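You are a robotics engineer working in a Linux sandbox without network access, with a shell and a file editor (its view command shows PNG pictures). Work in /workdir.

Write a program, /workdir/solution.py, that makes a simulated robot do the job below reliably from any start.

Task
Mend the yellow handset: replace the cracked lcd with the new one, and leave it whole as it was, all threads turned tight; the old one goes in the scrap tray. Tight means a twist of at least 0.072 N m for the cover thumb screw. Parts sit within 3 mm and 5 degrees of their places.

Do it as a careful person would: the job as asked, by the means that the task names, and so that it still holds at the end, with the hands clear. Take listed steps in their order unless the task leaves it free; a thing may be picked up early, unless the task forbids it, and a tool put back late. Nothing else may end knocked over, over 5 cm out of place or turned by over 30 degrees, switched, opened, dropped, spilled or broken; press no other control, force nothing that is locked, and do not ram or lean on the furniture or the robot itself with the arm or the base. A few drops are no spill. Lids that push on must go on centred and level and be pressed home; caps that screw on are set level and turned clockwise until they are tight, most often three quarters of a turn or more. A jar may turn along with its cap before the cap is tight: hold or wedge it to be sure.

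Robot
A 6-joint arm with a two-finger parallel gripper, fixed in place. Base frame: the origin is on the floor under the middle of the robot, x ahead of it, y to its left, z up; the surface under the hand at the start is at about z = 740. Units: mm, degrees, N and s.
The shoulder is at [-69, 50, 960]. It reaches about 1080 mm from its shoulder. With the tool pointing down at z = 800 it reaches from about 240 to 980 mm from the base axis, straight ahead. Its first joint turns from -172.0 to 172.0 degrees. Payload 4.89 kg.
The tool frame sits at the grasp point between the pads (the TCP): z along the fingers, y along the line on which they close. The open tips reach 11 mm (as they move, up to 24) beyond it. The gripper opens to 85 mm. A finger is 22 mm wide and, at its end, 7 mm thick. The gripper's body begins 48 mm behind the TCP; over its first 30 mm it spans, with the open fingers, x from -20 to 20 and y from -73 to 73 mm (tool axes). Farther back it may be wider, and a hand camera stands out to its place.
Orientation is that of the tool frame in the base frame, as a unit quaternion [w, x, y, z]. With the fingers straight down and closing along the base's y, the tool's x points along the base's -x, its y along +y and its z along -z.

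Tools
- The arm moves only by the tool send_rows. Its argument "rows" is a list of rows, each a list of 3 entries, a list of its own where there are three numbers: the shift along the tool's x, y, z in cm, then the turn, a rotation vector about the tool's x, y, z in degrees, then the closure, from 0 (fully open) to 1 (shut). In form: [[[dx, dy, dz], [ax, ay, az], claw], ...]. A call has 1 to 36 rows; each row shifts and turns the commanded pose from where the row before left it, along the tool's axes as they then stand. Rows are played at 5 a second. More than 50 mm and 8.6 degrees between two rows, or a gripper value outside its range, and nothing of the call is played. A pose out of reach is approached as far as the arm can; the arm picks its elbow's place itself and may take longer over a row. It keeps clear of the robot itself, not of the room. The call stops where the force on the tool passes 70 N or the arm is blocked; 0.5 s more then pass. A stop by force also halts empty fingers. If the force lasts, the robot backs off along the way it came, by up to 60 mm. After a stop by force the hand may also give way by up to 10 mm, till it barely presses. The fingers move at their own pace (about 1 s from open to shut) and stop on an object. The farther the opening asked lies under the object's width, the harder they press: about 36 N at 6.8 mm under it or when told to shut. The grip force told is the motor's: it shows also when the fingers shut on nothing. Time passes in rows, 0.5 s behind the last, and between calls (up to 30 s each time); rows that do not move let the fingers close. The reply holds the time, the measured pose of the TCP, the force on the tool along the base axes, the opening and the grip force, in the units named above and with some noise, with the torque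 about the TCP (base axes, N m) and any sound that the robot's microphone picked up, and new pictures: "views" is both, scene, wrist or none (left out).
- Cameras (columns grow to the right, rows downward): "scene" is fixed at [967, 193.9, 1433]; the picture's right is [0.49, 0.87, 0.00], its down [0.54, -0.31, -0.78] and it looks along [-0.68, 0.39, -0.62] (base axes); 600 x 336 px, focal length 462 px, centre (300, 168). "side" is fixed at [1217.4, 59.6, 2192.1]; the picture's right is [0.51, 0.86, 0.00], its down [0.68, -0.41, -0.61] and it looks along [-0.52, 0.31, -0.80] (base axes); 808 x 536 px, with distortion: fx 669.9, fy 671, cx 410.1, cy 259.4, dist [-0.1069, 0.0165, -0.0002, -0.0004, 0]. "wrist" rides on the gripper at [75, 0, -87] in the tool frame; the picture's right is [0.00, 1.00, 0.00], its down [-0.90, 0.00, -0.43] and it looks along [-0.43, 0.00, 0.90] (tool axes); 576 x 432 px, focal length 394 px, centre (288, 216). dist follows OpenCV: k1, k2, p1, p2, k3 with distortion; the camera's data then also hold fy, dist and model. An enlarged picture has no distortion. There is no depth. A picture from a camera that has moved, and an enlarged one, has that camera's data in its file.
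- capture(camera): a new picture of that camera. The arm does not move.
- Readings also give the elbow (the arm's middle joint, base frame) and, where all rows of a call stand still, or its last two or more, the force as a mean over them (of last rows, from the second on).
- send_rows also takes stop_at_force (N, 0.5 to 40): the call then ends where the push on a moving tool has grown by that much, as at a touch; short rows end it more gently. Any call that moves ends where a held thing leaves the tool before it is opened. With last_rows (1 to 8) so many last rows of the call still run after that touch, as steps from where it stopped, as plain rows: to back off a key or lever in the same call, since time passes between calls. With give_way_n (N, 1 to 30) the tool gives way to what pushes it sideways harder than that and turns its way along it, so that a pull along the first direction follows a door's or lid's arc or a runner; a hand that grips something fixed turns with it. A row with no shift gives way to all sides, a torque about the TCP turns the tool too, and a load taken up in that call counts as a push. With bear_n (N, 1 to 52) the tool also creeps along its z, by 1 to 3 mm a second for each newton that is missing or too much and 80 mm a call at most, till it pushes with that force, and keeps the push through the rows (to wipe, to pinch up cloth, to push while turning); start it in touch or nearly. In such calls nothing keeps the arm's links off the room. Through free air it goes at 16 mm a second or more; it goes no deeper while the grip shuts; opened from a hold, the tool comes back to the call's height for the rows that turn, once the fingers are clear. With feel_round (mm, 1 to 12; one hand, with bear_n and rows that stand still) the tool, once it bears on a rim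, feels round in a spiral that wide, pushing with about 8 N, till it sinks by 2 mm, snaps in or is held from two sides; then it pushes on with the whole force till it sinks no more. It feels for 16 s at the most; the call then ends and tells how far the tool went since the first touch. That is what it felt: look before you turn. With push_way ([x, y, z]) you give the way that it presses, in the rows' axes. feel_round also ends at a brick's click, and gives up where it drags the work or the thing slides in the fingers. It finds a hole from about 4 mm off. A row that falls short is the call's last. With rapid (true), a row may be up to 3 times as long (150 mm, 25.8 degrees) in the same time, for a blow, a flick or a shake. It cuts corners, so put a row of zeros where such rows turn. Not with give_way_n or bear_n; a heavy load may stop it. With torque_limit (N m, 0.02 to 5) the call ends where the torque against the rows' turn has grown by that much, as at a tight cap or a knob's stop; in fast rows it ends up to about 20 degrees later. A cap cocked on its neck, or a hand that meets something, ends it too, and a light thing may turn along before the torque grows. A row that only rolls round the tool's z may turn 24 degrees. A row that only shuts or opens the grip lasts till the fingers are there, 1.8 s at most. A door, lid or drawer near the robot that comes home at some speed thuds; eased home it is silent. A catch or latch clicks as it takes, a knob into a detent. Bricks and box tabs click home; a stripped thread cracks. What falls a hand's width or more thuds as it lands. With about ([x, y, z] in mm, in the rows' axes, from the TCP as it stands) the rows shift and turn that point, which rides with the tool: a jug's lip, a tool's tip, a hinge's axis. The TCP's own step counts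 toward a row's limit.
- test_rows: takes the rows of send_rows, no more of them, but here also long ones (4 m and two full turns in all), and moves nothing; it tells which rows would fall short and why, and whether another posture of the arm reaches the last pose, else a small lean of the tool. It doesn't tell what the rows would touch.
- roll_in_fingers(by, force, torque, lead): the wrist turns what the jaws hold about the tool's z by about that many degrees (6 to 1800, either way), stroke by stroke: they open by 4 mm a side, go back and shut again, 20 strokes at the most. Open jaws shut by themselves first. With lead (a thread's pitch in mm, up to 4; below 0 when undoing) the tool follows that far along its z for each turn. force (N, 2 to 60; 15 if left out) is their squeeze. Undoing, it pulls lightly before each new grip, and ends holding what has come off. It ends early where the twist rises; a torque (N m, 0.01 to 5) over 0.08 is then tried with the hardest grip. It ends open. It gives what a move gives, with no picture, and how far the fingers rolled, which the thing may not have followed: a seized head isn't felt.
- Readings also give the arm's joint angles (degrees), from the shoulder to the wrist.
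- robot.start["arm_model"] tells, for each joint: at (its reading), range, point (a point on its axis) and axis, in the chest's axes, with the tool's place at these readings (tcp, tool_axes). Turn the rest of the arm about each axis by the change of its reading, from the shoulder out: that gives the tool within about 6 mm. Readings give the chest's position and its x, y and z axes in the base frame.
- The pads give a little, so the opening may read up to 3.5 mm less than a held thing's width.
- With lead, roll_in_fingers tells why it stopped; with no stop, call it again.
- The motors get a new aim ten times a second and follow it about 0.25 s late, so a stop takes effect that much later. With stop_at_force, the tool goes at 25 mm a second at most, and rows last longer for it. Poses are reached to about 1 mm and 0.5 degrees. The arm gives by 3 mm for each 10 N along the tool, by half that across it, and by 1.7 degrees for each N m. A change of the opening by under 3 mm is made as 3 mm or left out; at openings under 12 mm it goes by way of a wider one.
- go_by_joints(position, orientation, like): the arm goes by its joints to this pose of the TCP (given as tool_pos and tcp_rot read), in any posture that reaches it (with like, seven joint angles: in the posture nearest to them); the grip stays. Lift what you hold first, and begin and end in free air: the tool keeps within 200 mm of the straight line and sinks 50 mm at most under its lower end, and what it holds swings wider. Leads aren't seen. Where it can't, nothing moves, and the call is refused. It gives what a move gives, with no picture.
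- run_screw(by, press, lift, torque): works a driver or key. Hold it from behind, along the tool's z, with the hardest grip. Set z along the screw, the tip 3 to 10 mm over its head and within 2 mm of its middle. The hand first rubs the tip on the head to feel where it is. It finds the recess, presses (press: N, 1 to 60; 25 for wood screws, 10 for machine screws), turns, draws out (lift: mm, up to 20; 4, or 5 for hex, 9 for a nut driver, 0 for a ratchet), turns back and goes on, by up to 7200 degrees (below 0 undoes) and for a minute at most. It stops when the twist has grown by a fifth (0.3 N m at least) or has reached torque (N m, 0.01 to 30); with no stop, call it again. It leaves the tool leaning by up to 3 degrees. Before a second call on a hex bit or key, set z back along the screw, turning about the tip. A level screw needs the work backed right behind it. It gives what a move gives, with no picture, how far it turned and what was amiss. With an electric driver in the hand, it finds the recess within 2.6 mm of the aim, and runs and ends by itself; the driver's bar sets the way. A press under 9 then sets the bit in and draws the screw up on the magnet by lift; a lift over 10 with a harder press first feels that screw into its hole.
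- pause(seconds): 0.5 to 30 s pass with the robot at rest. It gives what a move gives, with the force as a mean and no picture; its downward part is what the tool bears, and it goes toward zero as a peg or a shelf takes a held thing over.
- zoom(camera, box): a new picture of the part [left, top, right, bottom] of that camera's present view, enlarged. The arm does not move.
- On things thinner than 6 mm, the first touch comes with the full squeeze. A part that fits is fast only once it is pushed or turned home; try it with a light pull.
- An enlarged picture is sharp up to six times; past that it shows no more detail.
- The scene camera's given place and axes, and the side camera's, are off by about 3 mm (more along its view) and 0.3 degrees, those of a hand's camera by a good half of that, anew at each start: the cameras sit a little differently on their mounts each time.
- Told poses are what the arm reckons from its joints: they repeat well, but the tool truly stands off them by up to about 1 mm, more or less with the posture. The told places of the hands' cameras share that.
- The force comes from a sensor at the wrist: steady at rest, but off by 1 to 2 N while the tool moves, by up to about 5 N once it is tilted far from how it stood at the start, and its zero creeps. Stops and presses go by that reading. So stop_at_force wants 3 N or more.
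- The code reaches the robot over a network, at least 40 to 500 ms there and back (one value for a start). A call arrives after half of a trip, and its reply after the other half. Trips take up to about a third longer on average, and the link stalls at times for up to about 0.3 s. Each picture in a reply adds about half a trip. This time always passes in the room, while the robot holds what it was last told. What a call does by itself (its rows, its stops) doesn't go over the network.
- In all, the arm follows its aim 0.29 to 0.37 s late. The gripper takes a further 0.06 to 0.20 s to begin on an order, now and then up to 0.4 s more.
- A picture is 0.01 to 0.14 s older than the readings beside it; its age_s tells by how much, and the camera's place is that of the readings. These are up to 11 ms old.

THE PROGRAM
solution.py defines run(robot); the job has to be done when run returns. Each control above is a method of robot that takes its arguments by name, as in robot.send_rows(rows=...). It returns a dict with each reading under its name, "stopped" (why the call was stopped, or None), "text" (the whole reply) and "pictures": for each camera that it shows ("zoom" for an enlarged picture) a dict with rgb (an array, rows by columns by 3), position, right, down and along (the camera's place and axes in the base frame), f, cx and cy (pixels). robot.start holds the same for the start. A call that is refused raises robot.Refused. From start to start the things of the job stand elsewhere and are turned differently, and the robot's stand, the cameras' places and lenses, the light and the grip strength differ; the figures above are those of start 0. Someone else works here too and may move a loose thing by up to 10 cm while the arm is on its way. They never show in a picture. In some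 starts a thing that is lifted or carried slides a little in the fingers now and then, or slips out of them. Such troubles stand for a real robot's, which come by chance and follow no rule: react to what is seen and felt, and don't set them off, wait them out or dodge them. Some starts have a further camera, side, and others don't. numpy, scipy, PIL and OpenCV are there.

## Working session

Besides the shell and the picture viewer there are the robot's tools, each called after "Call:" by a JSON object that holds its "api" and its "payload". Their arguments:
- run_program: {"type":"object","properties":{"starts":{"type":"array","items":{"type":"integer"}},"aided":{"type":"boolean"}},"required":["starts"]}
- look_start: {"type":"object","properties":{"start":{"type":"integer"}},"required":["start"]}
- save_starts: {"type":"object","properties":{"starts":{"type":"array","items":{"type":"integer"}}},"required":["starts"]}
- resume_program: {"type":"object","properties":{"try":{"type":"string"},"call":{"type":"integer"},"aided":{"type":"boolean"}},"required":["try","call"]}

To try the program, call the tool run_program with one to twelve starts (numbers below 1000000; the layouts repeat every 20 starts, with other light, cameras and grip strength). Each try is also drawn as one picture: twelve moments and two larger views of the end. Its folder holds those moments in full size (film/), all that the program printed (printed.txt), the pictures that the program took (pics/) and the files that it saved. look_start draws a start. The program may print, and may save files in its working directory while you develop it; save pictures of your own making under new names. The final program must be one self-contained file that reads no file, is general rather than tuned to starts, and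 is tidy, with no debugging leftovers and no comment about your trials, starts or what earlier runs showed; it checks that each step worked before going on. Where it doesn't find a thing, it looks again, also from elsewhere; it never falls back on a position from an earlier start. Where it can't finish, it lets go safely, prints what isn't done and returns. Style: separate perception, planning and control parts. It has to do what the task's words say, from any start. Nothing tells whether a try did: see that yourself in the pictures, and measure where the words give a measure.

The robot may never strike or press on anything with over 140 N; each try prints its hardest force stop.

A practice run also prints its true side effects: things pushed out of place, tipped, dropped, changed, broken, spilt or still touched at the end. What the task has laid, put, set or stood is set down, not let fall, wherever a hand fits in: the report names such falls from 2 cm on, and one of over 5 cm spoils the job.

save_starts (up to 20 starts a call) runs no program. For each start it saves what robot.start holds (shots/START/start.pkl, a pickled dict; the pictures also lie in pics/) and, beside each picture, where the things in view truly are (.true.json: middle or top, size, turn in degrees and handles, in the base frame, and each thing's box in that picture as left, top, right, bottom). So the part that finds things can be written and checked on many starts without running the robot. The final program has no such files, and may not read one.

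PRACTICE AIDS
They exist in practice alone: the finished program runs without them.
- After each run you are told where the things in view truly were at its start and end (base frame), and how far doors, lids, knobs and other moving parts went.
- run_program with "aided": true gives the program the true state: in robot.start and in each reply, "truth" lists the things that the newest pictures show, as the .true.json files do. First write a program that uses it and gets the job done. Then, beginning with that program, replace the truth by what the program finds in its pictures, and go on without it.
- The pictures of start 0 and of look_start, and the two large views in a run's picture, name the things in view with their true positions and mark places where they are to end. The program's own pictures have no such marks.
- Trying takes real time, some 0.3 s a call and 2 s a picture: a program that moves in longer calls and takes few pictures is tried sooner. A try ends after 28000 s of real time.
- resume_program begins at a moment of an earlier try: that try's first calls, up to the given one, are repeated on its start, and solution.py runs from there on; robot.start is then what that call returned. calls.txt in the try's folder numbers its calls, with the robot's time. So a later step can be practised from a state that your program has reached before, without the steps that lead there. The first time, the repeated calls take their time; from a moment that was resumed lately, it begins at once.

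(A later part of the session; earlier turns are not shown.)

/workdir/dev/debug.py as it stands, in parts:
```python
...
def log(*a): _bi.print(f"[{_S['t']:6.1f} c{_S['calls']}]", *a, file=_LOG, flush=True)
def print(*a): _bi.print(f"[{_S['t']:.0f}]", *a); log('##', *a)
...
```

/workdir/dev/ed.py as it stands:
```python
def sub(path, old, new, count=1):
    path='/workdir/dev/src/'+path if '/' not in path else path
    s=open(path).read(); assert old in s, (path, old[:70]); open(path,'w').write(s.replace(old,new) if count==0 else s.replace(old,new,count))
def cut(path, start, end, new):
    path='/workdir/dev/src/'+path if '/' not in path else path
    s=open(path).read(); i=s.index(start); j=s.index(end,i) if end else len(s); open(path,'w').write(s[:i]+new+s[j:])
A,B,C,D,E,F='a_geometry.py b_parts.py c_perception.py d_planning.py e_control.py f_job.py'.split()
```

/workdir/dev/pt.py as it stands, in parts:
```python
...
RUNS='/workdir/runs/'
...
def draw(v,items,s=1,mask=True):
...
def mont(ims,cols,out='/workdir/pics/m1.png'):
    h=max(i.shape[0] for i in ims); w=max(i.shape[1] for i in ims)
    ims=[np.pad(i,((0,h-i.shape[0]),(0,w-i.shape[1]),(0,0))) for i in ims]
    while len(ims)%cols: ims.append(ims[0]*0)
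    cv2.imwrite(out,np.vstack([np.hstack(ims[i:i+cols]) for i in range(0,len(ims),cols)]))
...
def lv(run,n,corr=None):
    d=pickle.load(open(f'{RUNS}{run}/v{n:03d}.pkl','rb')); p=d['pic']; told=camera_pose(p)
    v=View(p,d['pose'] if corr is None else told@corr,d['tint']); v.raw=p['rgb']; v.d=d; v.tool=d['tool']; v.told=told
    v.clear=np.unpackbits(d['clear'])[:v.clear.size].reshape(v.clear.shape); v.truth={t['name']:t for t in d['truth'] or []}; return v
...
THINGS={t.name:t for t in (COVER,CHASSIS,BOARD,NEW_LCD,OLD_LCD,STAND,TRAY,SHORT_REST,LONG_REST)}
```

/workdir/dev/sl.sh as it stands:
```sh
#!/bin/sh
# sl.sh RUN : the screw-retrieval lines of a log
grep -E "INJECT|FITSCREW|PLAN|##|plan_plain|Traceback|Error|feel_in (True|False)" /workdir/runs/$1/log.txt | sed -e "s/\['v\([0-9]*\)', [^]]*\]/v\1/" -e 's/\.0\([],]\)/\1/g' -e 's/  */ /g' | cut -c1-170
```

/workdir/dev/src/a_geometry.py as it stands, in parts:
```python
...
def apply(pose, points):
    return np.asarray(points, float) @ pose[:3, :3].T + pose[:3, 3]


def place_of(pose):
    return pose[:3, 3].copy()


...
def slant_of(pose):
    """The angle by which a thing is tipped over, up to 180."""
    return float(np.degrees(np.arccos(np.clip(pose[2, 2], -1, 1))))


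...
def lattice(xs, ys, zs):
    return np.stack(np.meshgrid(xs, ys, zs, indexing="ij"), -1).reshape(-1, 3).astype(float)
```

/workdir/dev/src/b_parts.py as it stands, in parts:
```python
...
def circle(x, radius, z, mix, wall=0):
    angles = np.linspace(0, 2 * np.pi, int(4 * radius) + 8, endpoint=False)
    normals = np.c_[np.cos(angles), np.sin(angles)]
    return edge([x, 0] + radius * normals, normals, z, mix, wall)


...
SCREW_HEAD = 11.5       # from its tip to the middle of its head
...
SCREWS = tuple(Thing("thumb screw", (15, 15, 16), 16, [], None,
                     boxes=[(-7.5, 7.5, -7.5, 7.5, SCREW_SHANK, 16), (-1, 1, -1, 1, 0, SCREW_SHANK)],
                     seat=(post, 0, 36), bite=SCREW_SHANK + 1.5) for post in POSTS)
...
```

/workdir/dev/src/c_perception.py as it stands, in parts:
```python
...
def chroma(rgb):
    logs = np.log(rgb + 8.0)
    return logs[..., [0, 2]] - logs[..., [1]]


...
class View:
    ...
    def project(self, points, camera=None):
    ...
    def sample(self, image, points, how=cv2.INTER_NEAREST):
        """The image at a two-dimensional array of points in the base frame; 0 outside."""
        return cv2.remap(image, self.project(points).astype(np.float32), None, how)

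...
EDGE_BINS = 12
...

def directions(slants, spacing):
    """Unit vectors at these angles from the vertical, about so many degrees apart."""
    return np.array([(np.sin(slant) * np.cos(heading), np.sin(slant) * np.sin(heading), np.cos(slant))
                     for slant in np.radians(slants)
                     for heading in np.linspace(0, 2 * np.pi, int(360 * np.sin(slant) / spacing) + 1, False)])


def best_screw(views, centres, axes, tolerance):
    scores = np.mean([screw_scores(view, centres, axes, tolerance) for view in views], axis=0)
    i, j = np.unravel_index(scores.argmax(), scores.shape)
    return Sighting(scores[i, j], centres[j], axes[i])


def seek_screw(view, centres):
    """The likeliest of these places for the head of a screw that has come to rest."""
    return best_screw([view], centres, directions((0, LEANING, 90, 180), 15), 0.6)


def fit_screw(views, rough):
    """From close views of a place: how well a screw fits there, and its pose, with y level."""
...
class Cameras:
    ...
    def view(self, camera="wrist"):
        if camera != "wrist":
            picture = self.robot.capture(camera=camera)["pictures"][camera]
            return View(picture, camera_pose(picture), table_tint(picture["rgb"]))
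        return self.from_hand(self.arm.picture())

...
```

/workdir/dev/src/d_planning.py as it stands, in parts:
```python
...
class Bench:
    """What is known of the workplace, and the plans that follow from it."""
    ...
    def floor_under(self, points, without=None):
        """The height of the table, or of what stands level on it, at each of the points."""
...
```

Call:
{"api": "resume_program", "payload": {"try": "026_start16", "call": 124, "aided": true}}

```text
start 16: the program ran to its end; ended at 1295 s after 524 calls; force stops 0; side effects: none; picture: runs/032_start16/film.png
truly, at the start (base frame, mm): new lcd middle [645.0, 479.0, 749.0], turned 6.0 degrees; handset chassis middle [390.0, 555.0, 768.0], turned 0.0 degrees; handset back cover middle [390.0, 555.0, 778.0], turned 0.0 degrees; handset front cover middle [390.0, 555.0, 770.0], turned 0.0 degrees; cover thumb screw middle [334.0, 555.0, 784.0], turned 0.0 degrees; cover thumb screw middle [443.0, 555.0, 784.0], turned 0.0 degrees; scrap top [590.0, 670.0, 744.0], turned 0.0 degrees; parts rest middle [190.0, 645.0, 746.0], turned 0.0 degrees
truly, at the end (base frame, mm): new lcd middle [645.0, 479.0, 749.0], turned 6.0 degrees; handset chassis middle [390.0, 555.0, 768.0], turned 0.0 degrees; handset back cover middle [390.0, 555.0, 778.0], turned 0.0 degrees; handset front cover middle [390.0, 555.0, 770.0], turned 0.0 degrees; cover thumb screw middle [374.0, 671.0, 753.0], turned -177.0 degrees; cover thumb screw middle [408.0, 670.0, 753.0], turned -115.0 degrees; scrap top [590.0, 670.0, 744.0], turned 0.0 degrees; screw stand middle [390.0, 670.0, 746.0], turned -2.0 degrees; leaflet middle [480.0, 869.0, 873.0], turned 4.0 degrees; scrap tray middle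 [590.0, 670.0, 752.0], turned 0.0 degrees; parts rest middle [190.0, 645.0, 746.0], turned 0.0 degrees; parts rest middle [604.0, 523.0, 746.0], turned -1.0 degrees
0 share 0.95 retrieved in 192 s [([373.0, 670.0, 753.0], 0), ([408.0, 670.0, 753.0], 0)]
1 share 0.19 retrieved in 26 s [([374.0, 671.0, 753.0], 0), ([407.0, 670.0, 753.0], 0)]
2 share 0.35 retrieved in 148 s [([373.0, 671.0, 753.0], 0), ([408.0, 670.0, 753.0], 0)]
3 share 0.45 retrieved in 137 s [([373.0, 671.0, 753.0], 0), ([408.0, 669.0, 753.0], 0)]
4 share 0.44 retrieved in 80 s [([374.0, 671.0, 753.0], 0), ([408.0, 669.0, 753.0], 0)]
5 share 0.57 retrieved in 199 s [([374.0, 671.0, 753.0], 0), ([408.0, 670.0, 753.0], 0)]
```

```bash
cd /workdir && sh dev/sl.sh 032_start16
```

```text
[ 315.3 c138] === INJECT 0 0.95
[ 345.0 c159] FITSCREW v027 0.66 [323.3 644.33 748.7 ] slant 180 heading -0 truth [([323, 644, 748], 180), ([408, 670, 753], 0)]
[ 345.0 c159] PLAN pick lean 36 place lean 34 [326.56 473.4 753.1 ] slant 110 heading 60
[ 399.6 c187] FITSCREW v038 0.47 [325.87 470.24 747.82] slant 90 heading 60 truth [([325, 470, 748], 90), ([408, 670, 753], 0)]
[ 399.6 c187] PLAN pick lean 20 place lean 20 [325.86 472.2 746.71] slant 50 heading 60
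[ 452.5 c215] FITSCREW v049 0.46 [326.17 471.8 746.33] slant 48 heading 60 truth [([326, 472, 746], 49), ([408, 670, 753], 0)]
[ 452.5 c215] PLAN pick lean 20 place lean 28 [374.1 670.84 755.29] slant 0 heading 60
[ 486.1 c225] < feel_in True 
[ 511.0 c245] FITSCREW v060 0.64 [373.73 670.83 753.36] slant 2 heading -60 truth [([373, 670, 753], 0), ([408, 670, 753], 0)]
[ 543.3 c259] === INJECT 1 0.19
[ 573.5 c280] FITSCREW v073 0.69 [406.66 670.06 753.74] slant 4 heading -0 truth [([374, 671, 753], 0), ([407, 670, 753], 0)]
[ 606.2 c294] === INJECT 2 0.35
[ 636.2 c315] FITSCREW v086 0.44 [412.06 640.53 747.82] slant 88 heading -90 truth [([373, 671, 753], 0), ([412, 640, 748], 90)]
[ 636.2 c315] PLAN pick lean 20 place lean 18 [521.65 565.03 746.71] slant 50 heading -100
[ 693.9 c343] FITSCREW v097 0.54 [521.83 566.95 747.26] slant 48 heading -100 truth [([373, 671, 753], 0), ([522, 567, 746], 49)]
[ 693.9 c343] PLAN pick lean 20 place lean 28 [407.89 670.12 755.25] slant 0 heading 120
[ 732.5 c353] < feel_in True 
[ 758.7 c373] FITSCREW v108 0.67 [408.09 670.54 753.05] slant 0 heading -0 truth [([373, 671, 753], 0), ([408, 670, 753], 0)]
[ 790.8 c387] === INJECT 3 0.45
[ 820.2 c408] FITSCREW v121 0.45 [392.34 632.66 748. ] slant 90 heading 134 truth [([373, 671, 753], 0), ([392, 632, 748], 90)]
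[ 820.2 c408] PLAN pick lean 28 place lean 12 [519.65 576.37 746.71] slant 50 heading 120
[ 875.2 c436] FITSCREW v132 0.49 [519.43 575.64 746.33] slant 48 heading 120 truth [([373, 671, 753], 0), ([519, 576, 746], 49)]
[ 875.2 c436] PLAN pick lean 20 place lean 28 [407.97 670.3 755.23] slant 0 heading 120
[ 904.8 c444] < feel_in True 
[ 931.6 c464] FITSCREW v143 0.68 [408.59 669.46 753.23] slant 0 heading -0 truth [([373, 671, 753], 0), ([408, 669, 753], 0)]
[ 965.8 c478] === INJECT 4 0.44
[ 996.4 c499] FITSCREW v156 0.65 [364.54 644.93 748.02] slant 4 heading -0 truth [([364, 645, 748], 0), ([408, 669, 753], 0)]
[ 996.4 c499] PLAN pick lean 3 place lean 4 [373.99 670.98 755.23] slant 0 heading 40
[1025.9 c507] < feel_in True 
[1049.7 c527] FITSCREW v167 0.68 [374.06 670.95 753.24] slant 4 heading -0 truth [([374, 671, 753], 0), ([408, 669, 753], 0)]
[1084.7 c541] === INJECT 5 0.57
[1114.3 c562] FITSCREW v180 0.69 [426.83 616.04 748.63] slant 178 heading -60 truth [([374, 671, 753], 0), ([426, 616, 748], 180)]
[1114.3 c562] PLAN pick lean 40 place lean 34 [518.91 577.65 752.92] slant 108 heading 120
[1174.6 c591] FITSCREW v191 0.53 [519.53 574.26 747.7 ] slant 90 heading 119 truth [([374, 671, 753], 0), ([519, 574, 748], 90)]
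[1174.6 c591] PLAN pick lean 20 place lean 20 [519.65 576.37 746.71] slant 50 heading 120
[1228.6 c619] FITSCREW v202 0.52 [520.24 576.65 746.56] slant 48 heading 117 truth [([374, 671, 753], 0), ([520, 577, 746], 49)]
[1228.6 c619] PLAN pick lean 20 place lean 28 [407.76 669.99 755.19] slant 0 heading 120
[1260.2 c627] < feel_in True 
[1286.9 c647] FITSCREW v213 0.68 [408.15 669.72 753.09] slant 2 heading -0 truth [([374, 671, 753], 0), ([408, 670, 753], 0)]
```

```bash
cd /workdir && cp -r dev/src dev/src_032 && cat > dev/t12.py <<'EOF'
# offline check of the screw matcher: t12.py [patch.py] RUNS...
exec(open('/workdir/dev/pt.py').read())
import re
args=sys.argv[1:]
while args and (args[0].endswith('.py') or '=' in args[0]):
    a=args.pop(0); exec(open(a).read() if a.endswith('.py') else a)
def bench_of(v):
    b=Bench(None,v.d['handset']); b.poses={THINGS[n]:p for n,p in v.d['poses'].items() if n in THINGS}
    b.poses.update(zip(SCREWS,v.d['screws'])); return b
tiles=[];trips=[]
for r in args:
    L=open(RUNS+r+'/log.txt').read()
    tiles+=[(r,int(n)) for n in re.findall(r'seek v(\d+)',L)]
    trips+=[(r,[int(x) for x in re.findall(r'v(\d+)',m)]) for m in re.findall(r'FITSCREW \[([^\]]*)\]',L)]
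def truths(v): return [(np.array(t['centre']),t['tilt']) for t in v.d['true_screws']]
def tile(job):
    r,n=job; v=lv(r,n); b=bench_of(v); p=v.d['point']
    ticks=np.arange(-26,26.1); P=p+lattice(ticks,ticks,[0])@b.handset[:3,:3].T
    b.poses={k:q for k,q in b.poses.items() if k not in SCREWS}; P[:,2]=b.floor_under(P)+7
    f=seek_screw(v,P); near=[c for c,_ in truths(v) if np.abs((c-p)@b.handset[:3,:3])[:2].max()<24]
    hit=any(np.linalg.norm((c-f.centre)[:2])<8 for c,_ in truths(v))
    return ('hit' if hit else 'MISS' if near else 'neg'),round(float(f.score),2),r[:3],n
def trip(job):
    r,ns=job; vs=[lv(r,n) for n in ns]; s,T=fit_screw(vs,vs[0].d['point']); c,t=min(truths(vs[0]),key=lambda e:np.linalg.norm(e[0]-apply(T,(0,0,8))))
    d=np.linalg.norm(c-apply(T,(0,0,8))); near=np.linalg.norm(c-vs[0].d['point'])<9
    return ('hit' if d<2 and abs(slant_of(T)-t)<10 else 'MISS' if near else 'neg'),round(float(s),2),r[:3],ns[0]
from multiprocessing import Pool
cv2.setNumThreads(1)
with Pool(2) as pool:
    for name,f,jobs in (('tiles',tile,tiles),('triples',trip,trips)):
        if name in globals().get('SKIP',''): continue
        t=time.time(); res=pool.map(f,jobs)
        print(name,len(jobs),f'{(time.time()-t)*2/max(1,len(jobs)):.1f}s each')
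        print('  hits',[x[1:] for x in sorted(x for x in res if x[0]=='hit')][:7], 'median',np.median([x[1] for x in res if x[0]=='hit']))
        print('  miss',[x[1:] for x in res if x[0]=='MISS'])
        print('  neg ',[x[1:] for x in sorted((x for x in res if x[0]=='neg'),reverse=True)][:7])
EOF
cat > /tmp/pa.py <<'EOF'
K=4; PW=4; ALONG=0.7; STRIPES=1; NEUT=1
def edge_maps(view, scale, tolerance):
    logs = np.log(view.rgb + 8.0)
    half = int(2.5 * ALONG * scale)
    y, x = np.mgrid[-half:half + 1, -half:half + 1]
    powers = []
    for angle in np.arange(EDGE_BINS) * np.pi / EDGE_BINS:
        along, across = x * np.cos(angle) + y * np.sin(angle), y * np.cos(angle) - x * np.sin(angle)
        kernel = across * np.exp(-0.5 * (along / (ALONG * scale)) ** 2 - 0.5 * (across / max(0.8,0.13*scale)) ** 2)
        powers.append(np.square(cv2.filter2D(logs, -1, kernel / np.abs(kernel).sum())).mean(-1))
    powers = np.array(powers)
    reach = max(1, int(0.4*scale))
    around = cv2.dilate(powers.max(0), np.ones((2*reach+1,)*2)) if NMS else powers.max(0)
    clearness = powers / (around + K * np.median(powers.max(0)))
    disc = cv2.getStructuringElement(cv2.MORPH_ELLIPSE, (2 * int(tolerance*scale) + 1,) * 2)
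    return np.array([cv2.GaussianBlur(cv2.dilate(m ** PW if PW!=1 else m, disc), (0, 0), max(0.5, 0.4 * tolerance*scale)) * view.clear for m in clearness])
PW=1; NMS=0
_so=screw_outline
def screw_outline(axis, eye):
    p,q=_so(axis,eye)
    if not STRIPES: return p,q
    side = np.cross(axis, eye); side /= np.linalg.norm(side) + 1e-9; front=np.cross(side,axis)
    e=[along*axis+7.4*(np.cos(a)*front+np.sin(a)*side) for along in (-2,2) for a in np.radians((-45,-15,15,45))]
    return np.r_[p,e],np.r_[q,[2.3*axis]*len(e)]
def screw_scores(view, centres, axes, tolerance):
    middle = centres.mean(0)
    eye = place_of(view.pose) - middle
    scale = view.focal[0] / np.linalg.norm(eye)
    maps = edge_maps(view, scale, tolerance)
    pixels = view.project(centres) - view.project(middle)
    limits = np.array(view.clear.shape[::-1]) - 1
    scores = []
    for axis in axes:
        points, pieces = screw_outline(axis, eye / np.linalg.norm(eye))
        start, end = (view.project(middle + points + half * pieces) for half in (-0.5, 0.5))
        lengths = np.linalg.norm(end - start, axis=1)
        bins = np.round(np.arctan2(*(end - start).T[::-1]) / np.pi * EDGE_BINS).astype(int) % EDGE_BINS
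        x, y = np.moveaxis((pixels[:, None] + (start + end) / 2).round().astype(int).clip(0, limits), -1, 0)
        scores.append(maps[bins, y, x] @ lengths / lengths.sum())
    if not NEUT: return np.array(scores)
    neutral = cv2.blur((np.linalg.norm(chroma(view.rgb)-(-0.04,0.1),axis=-1) < 0.28).astype(np.float32), (int(11*scale),)*2)
    x, y = view.project(centres).round().astype(int).clip(0, limits).T
    return np.array(scores) * np.minimum(1, neutral[y, x] / 0.7)
EOF
python dev/t12.py 029_start43 030_start16 032_start16; python dev/t12.py /tmp/pa.py 029_start43 030_start16 032_start16
```

```text
tiles 107 0.4s each
  hits [(0.45, '032', 119), (0.54, '030', 147), (0.56, '032', 189), (0.57, '032', 36), (0.58, '030', 80), (0.58, '032', 47), (0.59, '032', 200)] median 0.67
  miss []
  neg  [(0.62, '030', 24), (0.57, '030', 211), (0.57, '030', 58), (0.56, '030', 66), (0.55, '030', 194), (0.55, '030', 135), (0.53, '030', 225)]
triples 28 7.5s each
  hits [(0.44, '032', 86), (0.45, '032', 121), (0.46, '032', 49), (0.47, '030', 149), (0.47, '032', 38), (0.49, '032', 132), (0.52, '032', 202)] median 0.63
  miss []
  neg  [(0.49, '030', 26), (0.37, '030', 227), (0.37, '030', 213), (0.37, '030', 196), (0.36, '030', 92), (0.35, '030', 137), (0.28, '030', 60)]
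tiles 107 0.9s each
  hits [(0.8, '030', 80), (0.83, '032', 36), (0.83, '032', 119), (0.84, '030', 147), (0.84, '032', 189), (0.89, '029', 76), (0.89, '032', 25)] median 0.91
  miss []
  neg  [(0.88, '030', 24), (0.84, '030', 33), (0.78, '030', 131), (0.75, '030', 37), (0.72, '030', 34), (0.72, '030', 32), (0.71, '030', 66)]
triples 28 11.5s each
  hits [(0.82, '032', 86), (0.85, '030', 149), (0.86, '032', 121), (0.87, '032', 97), (0.89, '032', 38), (0.89, '032', 132), (0.89, '032', 202)] median 0.91
  miss [(0.94, '032', 180)]
  neg  [(0.48, '030', 213), (0.48, '030', 196), (0.47, '030', 227), (0.45, '030', 137), (0.45, '030', 68), (0.44, '030', 60), (0.44, '030', 26)]
```

```bash
cd /workdir && python - <<'EOF'
exec(open('/workdir/dev/ed.py').read())
cut(C,'def edge_maps(','def directions(','''def edge_maps(view, scale, tolerance):
    """For each direction, how clearly an edge runs that way within a tolerance of each pixel.
    The scale is in pixels a mm."""
    logs = np.log(view.rgb + 8.0)
    length, width, half = 0.7 * scale, max(0.8, 0.13 * scale), int(1.8 * scale)
    y, x = np.mgrid[-half:half + 1, -half:half + 1]
    powers = []
    for angle in np.arange(EDGE_BINS) * np.pi / EDGE_BINS:
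        along, across = x * np.cos(angle) + y * np.sin(angle), y * np.cos(angle) - x * np.sin(angle)
        kernel = across * np.exp(-0.5 * ((along / length) ** 2 + (across / width) ** 2))
        powers.append(np.square(cv2.filter2D(logs, -1, kernel / np.abs(kernel).sum())).mean(-1))
    strongest = np.max(powers, axis=0)
    clearness = powers / (strongest + 4 * np.median(strongest) + 1e-12)
    disc = cv2.getStructuringElement(cv2.MORPH_ELLIPSE, (2 * int(tolerance * scale) + 1,) * 2)
    blur = max(0.5, 0.4 * tolerance * scale)
    return np.array([cv2.GaussianBlur(cv2.dilate(each, disc), (0, 0), blur) * view.clear for each in clearness])


def screw_edges(axis, eye):
    """The edges of a screw as seen from a direction, those of its shank last: points, measured
    from the middle of its head; their directions; and how many of them are on the head."""
    side = np.cross(axis, eye)
    side /= np.linalg.norm(side) + 1e-9
    front, facing = np.cross(side, axis), axis @ eye
    angles = (np.arange(20) + 0.5) * np.pi / 10
    ring = np.outer(np.cos(angles), side) + np.outer(np.sin(angles), front)
    tangents = np.cross(axis, ring)
    edges = [(4.4 * end * axis + 7.4 * out, tangent) for end in (1, -1) for out, tangent in zip(ring, tangents)
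             if end * facing > 0.1 or out @ front > 0]
    edges += [(along * axis + 7.4 * out, axis) for along in (-3.3, -1.1, 1.1, 3.3) for out in (side, -side)]
    edges += [(along * axis + 7.4 * out, axis) for along in (-2, 2) for out in ring[[2, 4, 5, 7]]]     # knurls
    on_head = len(edges)
    hidden = 7.4 * facing / (front @ eye + 1e-9)     # so much of the shank lies behind the head
    edges += [(1.8 * out - (4.5 + far) * axis, axis) for far in (1, 2.3, 3.6, 5) for out in (side, -side) if far > hidden]
    edges += [(1.2 * ring[i] - 11 * axis, tangents[i]) for i in range(10, 20, 3) if hidden < 6]
    return *map(np.array, zip(*edges)), on_head


def screw_scores(view, centres, axes, tolerance):
    """How well a screw fits a narrow view, for each axis at each centre: about 1 at best."""
    middle = centres.mean(0)
    eye = place_of(view.pose) - middle
    scale = view.focal[0] / np.linalg.norm(eye)
    maps = edge_maps(view, scale, tolerance) - 0.5
    pixels = view.project(centres)
    limits = np.array(view.clear.shape[::-1]) - 1
    scores = []
    for axis in axes:
        points, runs, on_head = screw_edges(axis, eye / np.linalg.norm(eye))
        at = view.project(middle + points)
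        runs = view.project(middle + points + runs) - at
        lengths = np.linalg.norm(runs, axis=1)
        bins = np.round(np.arctan2(runs[:, 1], runs[:, 0]) / np.pi * EDGE_BINS).astype(int) % EDGE_BINS
        x, y = np.moveaxis((pixels[:, None] + at - view.project(middle)).round().astype(int).clip(0, limits), -1, 0)
        scores.append(0.5 + maps[bins, y, x] @ lengths / lengths[:on_head].sum())
    colourless = np.linalg.norm(chroma(view.rgb) - (-0.04, 0.1), axis=-1) < 0.28
    share = view.sample(cv2.blur(colourless.astype(np.float32), (int(11 * scale),) * 2), centres[None])[0]
    return np.array(scores) * np.minimum(1.0, share / 0.7)


''')
EOF
python dev/t12.py 029_start43 030_start16 032_start16
cat > /tmp/flip.py <<'EOF'
exec(open('/workdir/dev/t12.py').read().split("from multiprocessing")[0])
def fl(job):
    r,ns=job; vs=[lv(r,n) for n in ns]; s,T=fit_screw(vs,vs[0].d['point'])
    if s<0.65: return None
    c=apply(T,(0,0,SCREW_HEAD)); t=np.arange(-1.5,1.6,.5); P=c+lattice(t,t,t); a=T[:3,2]
    tc,tt=min(truths(vs[0]),key=lambda e:np.linalg.norm(e[0]-apply(T,(0,0,8))))
    return f"{r} {ns[0]} slant {slant_of(T):.0f}/{tt} err {apply(T,(0,0,8))-tc} {s:.2f} flipped {best_screw(vs,P,np.array([-a]),0.5).score:.2f}"
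from multiprocessing import Pool
with Pool(2) as p: print('\n'.join(x for x in p.map(fl,trips) if x))
EOF
python /tmp/flip.py 032_start16
```

```text
tiles 107 1.0s each
  hits [(0.79, '030', 80), (0.89, '029', 76), (0.89, '032', 119), (0.89, '032', 200), (0.9, '032', 165), (0.91, '032', 141), (0.92, '030', 56)] median 0.92
  miss []
  neg  [(1.0, '030', 24), (0.95, '030', 33), (0.82, '030', 131), (0.81, '030', 37), (0.78, '030', 34), (0.77, '030', 32), (0.75, '030', 209)]
triples 28 12.4s each
  hits [(0.88, '032', 97), (0.9, '029', 78), (0.91, '032', 132), (0.91, '032', 202), (0.93, '032', 60), (0.93, '032', 156), (0.93, '032', 167)] median 0.94
  miss [(0.9, '032', 86)]
  neg  [(0.51, '030', 213), (0.51, '030', 196), (0.48, '030', 227), (0.48, '030', 137), (0.46, '030', 60), (0.46, '030', 26), (0.45, '030', 68)]
032_start16 27 slant 178/180 err [0.36 0.43 0.7 ] 1.04 flipped 0.95
032_start16 38 slant 90/90 err [ 0.87  0.44 -0.38] 1.00 flipped 0.91
032_start16 49 slant 48/49 err [-0.03 -0.2   0.53] 0.94 flipped 0.84
032_start16 60 slant 0/0 err [0.8  0.72 0.15] 0.93 flipped 0.85
032_start16 73 slant 2/0 err [0.03 0.26 0.53] 0.94 flipped 0.88
032_start16 86 slant 96/90 err [-1.84  1.1   0.31] 0.90 flipped 0.79
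032_start16 97 slant 48/49 err [ 0.23 -0.05  0.66] 0.88 flipped 0.86
032_start16 108 slant 0/0 err [0.09 0.54 0.25] 0.96 flipped 0.88
032_start16 121 slant 90/90 err [0.43 0.56 0.2 ] 0.95 flipped 0.91
032_start16 132 slant 48/49 err [ 0.43 -0.36  0.53] 0.91 flipped 0.90
032_start16 143 slant 2/0 err [0.71 0.46 0.43] 0.96 flipped 0.88
032_start16 156 slant 2/0 err [ 0.85 -0.18 -0.18] 0.93 flipped 0.83
032_start16 167 slant 0/0 err [ 0.11 -0.05  0.23] 0.93 flipped 0.86
032_start16 180 slant 180/180 err [0.89 0.13 1.03] 1.03 flipped 0.95
032_start16 191 slant 90/90 err [ 0.33  0.46 -0.1 ] 0.99 flipped 0.94
032_start16 202 slant 48/49 err [ 0.24 -0.35  0.56] 0.91 flipped 0.87
032_start16 213 slant 0/0 err [ 0.27 -0.08 -0.11] 0.96 flipped 0.88
```

```bash
cd /workdir && cat > /tmp/v.py <<'EOF'
exec(open('/workdir/dev/t12.py').read().split("from multiprocessing")[0])
def dscrew(v,c,a):
    im=draw(v,[],1,mask=False); e=place_of(v.pose)-c; pts=screw_edges(a,e/np.linalg.norm(e))[0]
    for p in v.project(c+pts): cv2.circle(im,tuple(np.round(p).astype(int)),2 if v.focal[0]>1500 else 1,(0,255,0),-1)
    return im
vs=[lv('032_start16',n) for n in (86,88,90)]; s,T=fit_screw(vs,vs[0].d['point']); ims=[dscrew(v,apply(T,(0,0,SCREW_HEAD)),T[:3,2]) for v in vs]
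for n in (24,33,131):
    v=lv('030_start16',n); b=bench_of(v); p=v.d['point']; ticks=np.arange(-26,26.1); P=p+lattice(ticks,ticks,[0]); b.poses={k:q for k,q in b.poses.items() if k not in SCREWS}; P[:,2]=b.floor_under(P)+7
    f=seek_screw(v,P); ims.append(dscrew(v,f.centre,f.axis))
mont(ims,3)
EOF
python /tmp/v.py
```

```text
(no output)
```

View /workdir/pics/m1.png

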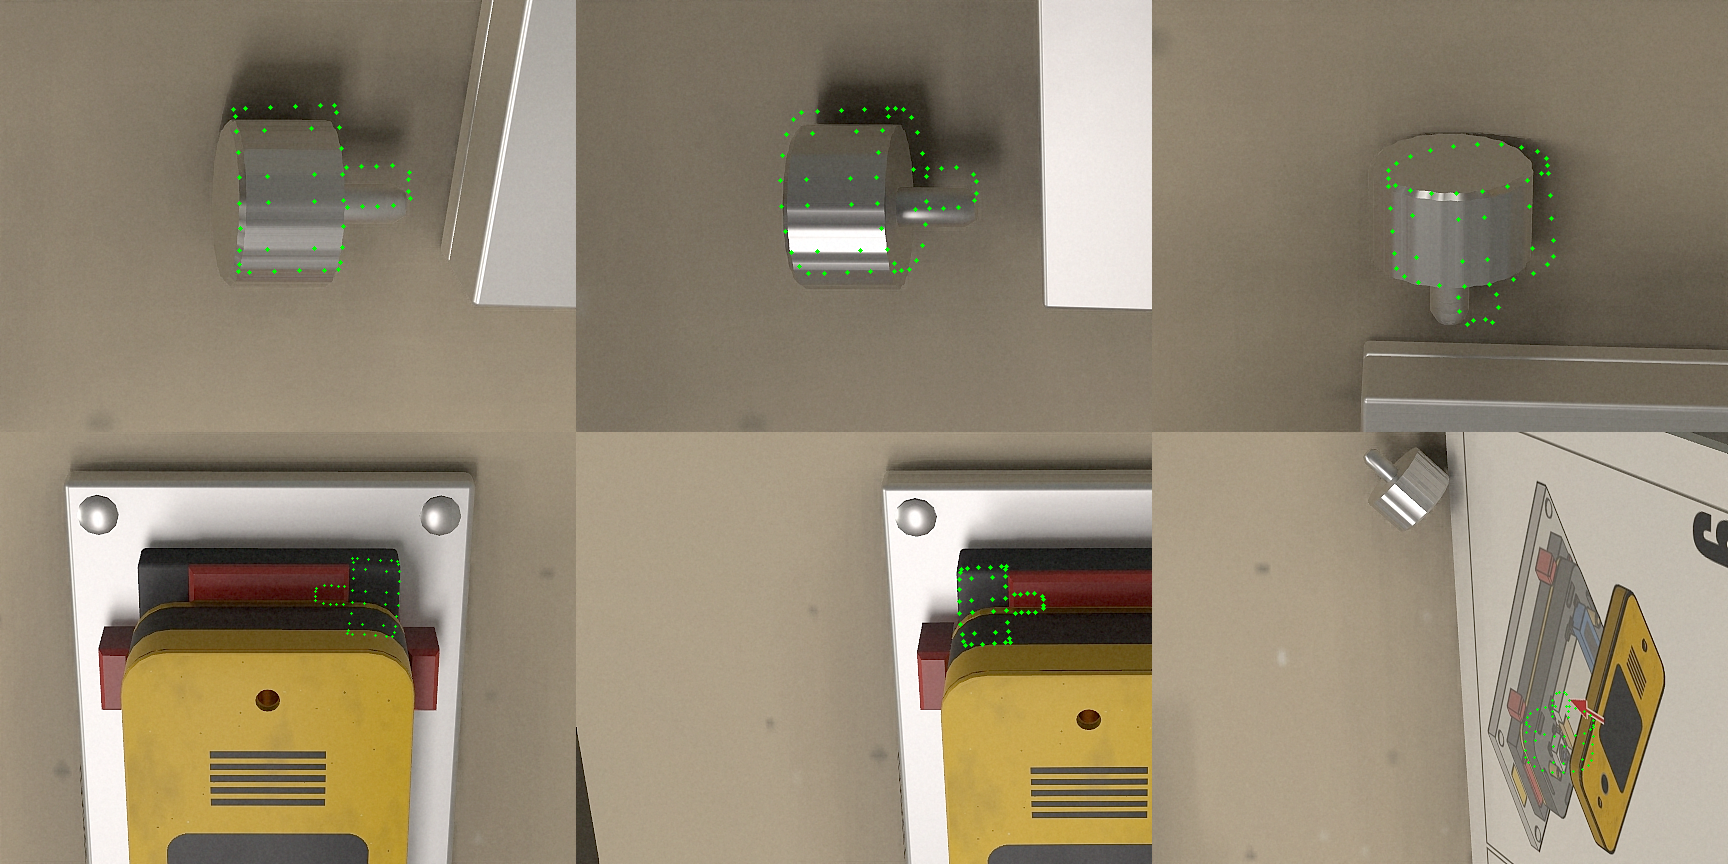

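```bash
cd /workdir; ls dev dev/src; wc -l dev/src/*; cat dev/src/a_geometry.py dev/src/b_parts.py
```

```text
dev:
a.png
ba.py
ba2.py
base.py
build.sh
col.py
collect.py
debug.py
e1.py
ed.py
hs.png
leaf.png
lg.sh
m_scene0.png
m_scene1.png
m_wrist0.png
m_wrist1.png
mont.py
ortho.py
pt.py
resume.sh
screwp.py
sl.sh
src
src_017
src_021
src_024
src_025
src_026
src_032
t1.py
t10.py
t11.py
t12.py
t2.py
t3.py
t4.py
t5.py
t6.py
t7.py
t8.py
t9.py
x_drop.py

dev/src:
a_geometry.py
b_parts.py
c_perception.py
d_planning.py
e_control.py
f_job.py
  103 dev/src/a_geometry.py
  213 dev/src/b_parts.py
  398 dev/src/c_perception.py
  363 dev/src/d_planning.py
  180 dev/src/e_control.py
  640 dev/src/f_job.py
 1897 total
"""Replace the cracked LCD of the yellow handset.

The two thumb screws go into their stand; back cover, chassis and main board are laid on free
spots of the table; the old LCD goes into the scrap tray and the new one into its pocket; then
all is put back in reverse order and the screws are tightened.

Units are mm, degrees, N and N m. A pose is a 4 x 4 matrix in the base frame. A thing's frame
has its origin in the middle of its underside, with x along its length.
"""
import itertools
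from collections import namedtuple
from contextlib import suppress
from dataclasses import dataclass, replace
from functools import cached_property, lru_cache

import cv2
import numpy as np
from scipy.spatial.transform import Rotation


class Setback(Exception):
    """A step went wrong in a way that another attempt may put right."""


class Failure(Exception):
    """The job cannot go on."""


# ======================================================================================
# Geometry
# ======================================================================================

def shift(x=0.0, y=0.0, z=0.0):
    pose = np.eye(4)
    pose[:3, 3] = x, y, z
    return pose


def spin(x=0.0, y=0.0, z=0.0):
    pose = np.eye(4)
    pose[:3, :3] = Rotation.from_rotvec([x, y, z], degrees=True).as_matrix()
    return pose


def nudge(step):
    """The pose for three shifts followed by a rotation vector."""
    return shift(*step[:3]) @ spin(*step[3:])


def level(point, yaw):
    return shift(*point) @ spin(z=yaw)


DOWN = spin(y=180)
inv = np.linalg.inv


def apply(pose, points):
    return np.asarray(points, float) @ pose[:3, :3].T + pose[:3, 3]


def place_of(pose):
    return pose[:3, 3].copy()


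def turn_of(pose):
    return Rotation.from_matrix(pose[:3, :3]).as_rotvec(degrees=True)


def yaw_of(pose):
    """The heading of a thing, or of a tool that points down, told by its y axis."""
    return float(np.degrees(np.arctan2(-pose[0, 1], pose[1, 1])))


def tilt_of(pose):
    return float(np.degrees(np.arccos(min(1.0, abs(pose[2, 2])))))


def slant_of(pose):
    """The angle by which a thing is tipped over, up to 180."""
    return float(np.degrees(np.arccos(np.clip(pose[2, 2], -1, 1))))


def wrap(angle):
    return (angle + 180.0) % 360.0 - 180.0


def raised(pose, height):
    return shift(z=height) @ pose


def at_height(pose, height):
    return raised(pose, height - pose[2, 3])


def laid_flat(pose, height):
    return level((*pose[:2, 3], height), yaw_of(pose))


def lattice(xs, ys, zs):
    return np.stack(np.meshgrid(xs, ys, zs, indexing="ij"), -1).reshape(-1, 3).astype(float)


# ======================================================================================
# The things on the bench: sizes, colours and markings
# ======================================================================================

# Colour classes, as bits.
TABLE, GREY, DARK, YELLOW, ORANGE, RED, GREEN, CYAN, BLUE, OTHER = (1 << i for i in range(10))
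ANY = (1 << 10) - 1

# Mixes of red, green and blue that make one side of an edge brighter than the other.
LIGHTER, DARKER = (0.33, 0.34, 0.33), (-0.33, -0.34, -0.33)
YELLOWER, GREENER, REDDER, BLUER = (0.4, 0.4, -0.8), (-1, 1, 0), (1, -1, 0), (-1, 0, 1)
GREYER, PALER = (-2, 0, 2), (-0.4, 0.27, 0.7)

# One row per sample: where it lies, the way out across it, the mix that is brighter inside,
# and the height of the wall below it (0 for a marking).
Edges = namedtuple("Edges", "points normals mixes walls")


def edge(points, normals, z, mix, wall):
    count = len(points)
    return Edges(np.c_[points, np.full(count, z)], np.c_[normals, np.zeros(count)],
                 np.tile(np.array(mix, float), (count, 1)), np.full(count, float(wall)))


def circle(x, radius, z, mix, wall=0):
    angles = np.linspace(0, 2 * np.pi, int(4 * radius) + 8, endpoint=False)
    normals = np.c_[np.cos(angles), np.sin(angles)]
    return edge([x, 0] + radius * normals, normals, z, mix, wall)


def rectangle(x0, x1, y0, y1, z, mix, wall=0, corner=1.0, sides="nesw"):
    """The straight sides of a rectangle (n is +y, e is +x), short of its corners."""
    points, normals = [], []
    for side in sides:
        low, high = (x0, x1) if side in "ns" else (y0, y1)
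        for t in np.linspace(low + corner, high - corner, int((high - low - 2 * corner) / 2) + 2):
            points.append({"n": (t, y1), "s": (t, y0), "e": (x1, t), "w": (x0, t)}[side])
            normals.append({"n": (0, 1), "s": (0, -1), "e": (1, 0), "w": (-1, 0)}[side])
    return edge(np.array(points), np.array(normals), z, mix, wall)


def joined(*edges):
    return Edges(*(np.concatenate(column) for column in zip(*edges)))


def both_sides(x0, x1, y0, y1):
    return [(x0, x1, y0, y1), (x0, x1, -y1, -y0)]


def surround(length, width, gap=4, band=6):
    x, y = length / 2 + gap, width / 2 + gap
    return both_sides(-x, x, y, y + band) + [(x, x + band, -y, y), (-x - band, -x, -y, y)]


@dataclass(frozen=True, eq=False)
class Thing:
    name: str
    size: tuple              # length, width, height
    face: float              # height at which its colours are seen
    patches: list            # (colour classes, rectangles x0 x1 y0 y1) to find it by
    edges: Edges             # to measure it by
    boxes: list = None       # x0 x1 y0 y1 z0 z1, where it is no plain block
    seat: tuple = None       # its place in the handset's frame
    bite: float = 0.7        # height of the fingertips over its underside in the usual grip

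    @cached_property
    def corners(self):
        length, width, height = self.size
        return lattice([-length / 2, length / 2], [-width / 2, width / 2], [0, height])

    @cached_property
    def outline(self):
        """Points all over its underside."""
        return lattice(*(np.linspace(-size / 2, size / 2, 9) for size in self.size[:2]), [0])

    @cached_property
    def solids(self):
        return self.boxes or [tuple(np.c_[self.corners.min(0), self.corners.max(0)].ravel())]

    @cached_property
    def hull(self):
        """The corners of all its solids."""
        return np.concatenate([lattice(box[:2], box[2:4], box[4:]) for box in self.solids])


COVER = Thing(
    "back cover", (132, 56, 10), 10,
    [(YELLOW, both_sides(28, 58, 10, 24)), (YELLOW, both_sides(-58, -28, 13, 24)),
     (YELLOW, both_sides(-26, 26, 22, 27)), (DARK | GREY, [(-22, 22, -16, 16)]),
     (ANY & ~YELLOW, surround(132, 56, gap=14))],
    joined(rectangle(-26.4, 25.35, -20.15, 20.15, 10.5, DARKER, corner=5.5),
           rectangle(-66, 66, -28, 28, 10, YELLOWER, wall=10, corner=11),
           circle(38.8, 5.75, 10.6, BLUER),
           rectangle(-45.05, -32.9, -11.2, 11.2, 10.6, DARKER, sides="ew")),
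    seat=(0, 0, 33), bite=2.0)

CHASSIS = Thing(
    "chassis", (132, 56, 20), 18,
    [(BLUE | CYAN, both_sides(-48, -34, 11, 15)), (GREY | TABLE, [(-25, 15, -14, 14)]),
     (DARK, both_sides(-56, 56, 20, 26)), (DARK, both_sides(28, 60, 10, 20))],
    joined(rectangle(-66, 66, -28, 28, 12, DARKER, wall=12, corner=11),
           rectangle(-27.8, 25.2, -17, 17, 19.5, LIGHTER, wall=5, corner=2, sides="nsw"),
           rectangle(-49.2, -33.2, -16, 16, 19.8, BLUER, wall=5, corner=2),
           rectangle(31.7, 45.7, -7, 7, 19.2, LIGHTER, wall=5, corner=2)),
    seat=(0, 0, 21), bite=3.0)

BOARD = Thing(
    "main board", (122, 46, 4), 3,
    [(GREEN, [(-58, -24, -20, 20)]), (GREEN, [(18, 58, -20, 6)]),
     (ANY & ~GREEN, [(-19, 13, -20, 20)]), (GREY | TABLE, [(26, 44, 10, 18)])],
    joined(rectangle(-61, -22, -23, 23, 2, GREENER, wall=2, sides="nsw"),
           rectangle(16, 61, -23, 23, 2, GREENER, wall=2, sides="nse"),
           rectangle(-22.3, 16.3, -23, 23, 4.2, REDDER, wall=2, sides="ew"),
           rectangle(24.1, 46.2, 9, 20.1, 4.1, LIGHTER, wall=2)),
    seat=(0, 0, 26), bite=-1.0)

LCD_TAB = rectangle(12, 23.5, -8.05, 8.05, 5.2, REDDER, sides="nsw")

NEW_LCD = Thing(
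    "new LCD", (47, 40, 5), 5,
    [(GREEN, [(-8.7, -0.7, -4, 4)]), (ORANGE, [(14, 21, -5, 5)]),
     (GREY | TABLE, both_sides(-20, 20, 11, 17))],
    joined(circle(-4.4, 7.25, 5.2, GREENER), LCD_TAB,
           rectangle(12, 23.5, -8, 8, 5.2, REDDER, sides="e"),
           rectangle(-23.5, 23.5, -20, 20, 5, PALER, wall=5)),
    seat=(22.5, 0, 21))

OLD_LCD = Thing(
    "old LCD", (47, 40, 5), 5,
    [(ORANGE, [(14, 21, -5, 5)]), (GREY | TABLE, both_sides(-20, 20, 11, 17)),
     (GREY | TABLE, both_sides(13, 21, 11, 17)), (ANY & ~GREEN, [(-8.7, -0.7, -4, 4)]),
     (GREY | TABLE | DARK, [(-21, -12, -17, 17)])],
    joined(LCD_TAB, rectangle(-23.5, 23.5, -20, 20, 5, PALER, wall=5)),
    seat=(22.5, 0, 21))

STAND_HOLES = (-17.0, 17.0)

STAND = Thing(
    "screw stand", (60, 30, 12), 12,
    [(GREY, [(-27, 0, -12, 12)]), (GREY, [(0, 27, -12, 12)]),
     (ANY & ~GREY, both_sides(-30, 30, 19, 25)),
     (ANY & ~GREY, [(34, 40, -15, 15), (-40, -34, -15, 15)])],
    rectangle(-30, 30, -15, 15, 12.3, GREYER, wall=0.5, corner=2))

TRAY_FLOOR = 4.0

TRAY = Thing(
    "scrap tray", (110, 100, 24), 18,
    [(RED, both_sides(-48, 48, 30, 44)), (RED, [(34, 50, -40, 40), (-50, -34, -40, 40)]),
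     *((ANY & ~RED, [band]) for band in surround(110, 100, gap=10))],
    rectangle(-55, 55, -50, 50, 24, REDDER, wall=10, corner=10),
    boxes=[(-55, 55, -50, 50, 0, TRAY_FLOOR), (-55, 55, 45, 50, 0, 24), (-55, 55, -50, -45, 0, 24),
           (50, 55, -50, 50, 0, 24), (-55, -50, -50, 50, 0, 24)])


def parts_rest(name, length, width, rail):
    x, y = length / 2, width / 2
    return Thing(
        name, (length, width, 12), 5,
        [(CYAN | BLUE, [(3 - x, x - 3, 3 - y, y - 3)]),
         *((ANY & ~(CYAN | BLUE), [band]) for band in surround(length, width))],
        rectangle(-x, x, -y, y, 3, BLUER, wall=1, corner=2),
        boxes=[(-x, x, -y, y, 0, 3), (4 - x, x - 4, rail - 3, rail + 3, 0, 12),
               (4 - x, x - 4, -rail - 3, 3 - rail, 0, 12)])


SHORT_REST = parts_rest("short parts rest", 80, 58, 17)
LONG_REST = parts_rest("long parts rest", 290, 64, 20)

# The handset's frame lies on the table under its middle, with x toward its camera end.
JIG_BOXES = [(-88, 88, -42, 42, 0, 6), (-72, 72, -28, 28, 0, 21),
             (-54, -38, -35, 35, 0, 24), (38, 54, -35, 35, 0, 24), (-73, 73, -16, 16, 0, 21)]
LEAFLET_FOOT = 185.0    # the leaflet's stand begins at this y or farther back,
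LEAFLET_SLOPE = 0.73    # and leans away from the handset by so much for each mm of height
POSTS = (-56.0, 53.0)
POST_TOP = 41.0

SCREW_SHANK = 7.0
SCREW_HEAD = 11.5       # from its tip to the middle of its head
SCREW_PITCH = 0.7
SCREW_TRAVEL = 4.0      # from where its thread takes to where it is tight
LEANING = 48.0          # the slant of a screw that rests on its tip and on the rim of its head

# A screw's frame has its origin in the tip of its shank.
SCREWS = tuple(Thing("thumb screw", (15, 15, 16), 16, [], None,
                     boxes=[(-7.5, 7.5, -7.5, 7.5, SCREW_SHANK, 16), (-1, 1, -1, 1, 0, SCREW_SHANK)],
                     seat=(post, 0, 36), bite=SCREW_SHANK + 1.5) for post in POSTS)

LCDS = (OLD_LCD, NEW_LCD)
LAYERS = (COVER, CHASSIS, BOARD)                    # over the LCD, from the top down
FITTINGS = (TRAY, SHORT_REST, LONG_REST, STAND)     # these always stand flat on the table


# ======================================================================================
# The hand's shape, in the tool's frame
# ======================================================================================

FULL_GAP = 85.0


def tip_reach(gap):
    """How far the fingertips reach past the TCP; the fingers swing on links as they close."""
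    return np.sqrt(57.5 ** 2 - (37 - (FULL_GAP - gap) / 2) ** 2) - 32.9


def finger_sections(gap):
    """Cross sections of one finger from its tip upward: z, half width, inner y, outer y."""
    tip, inner = tip_reach(gap), gap / 2
    return np.array([(tip, 11, inner, inner + 7), (tip - 20, 11, inner, inner + 13),
                     (tip - 37, 11, inner, inner + 15), (tip - 45, 17, inner, inner + 28),
                     (-48, 20, inner - 6, 73)])
```

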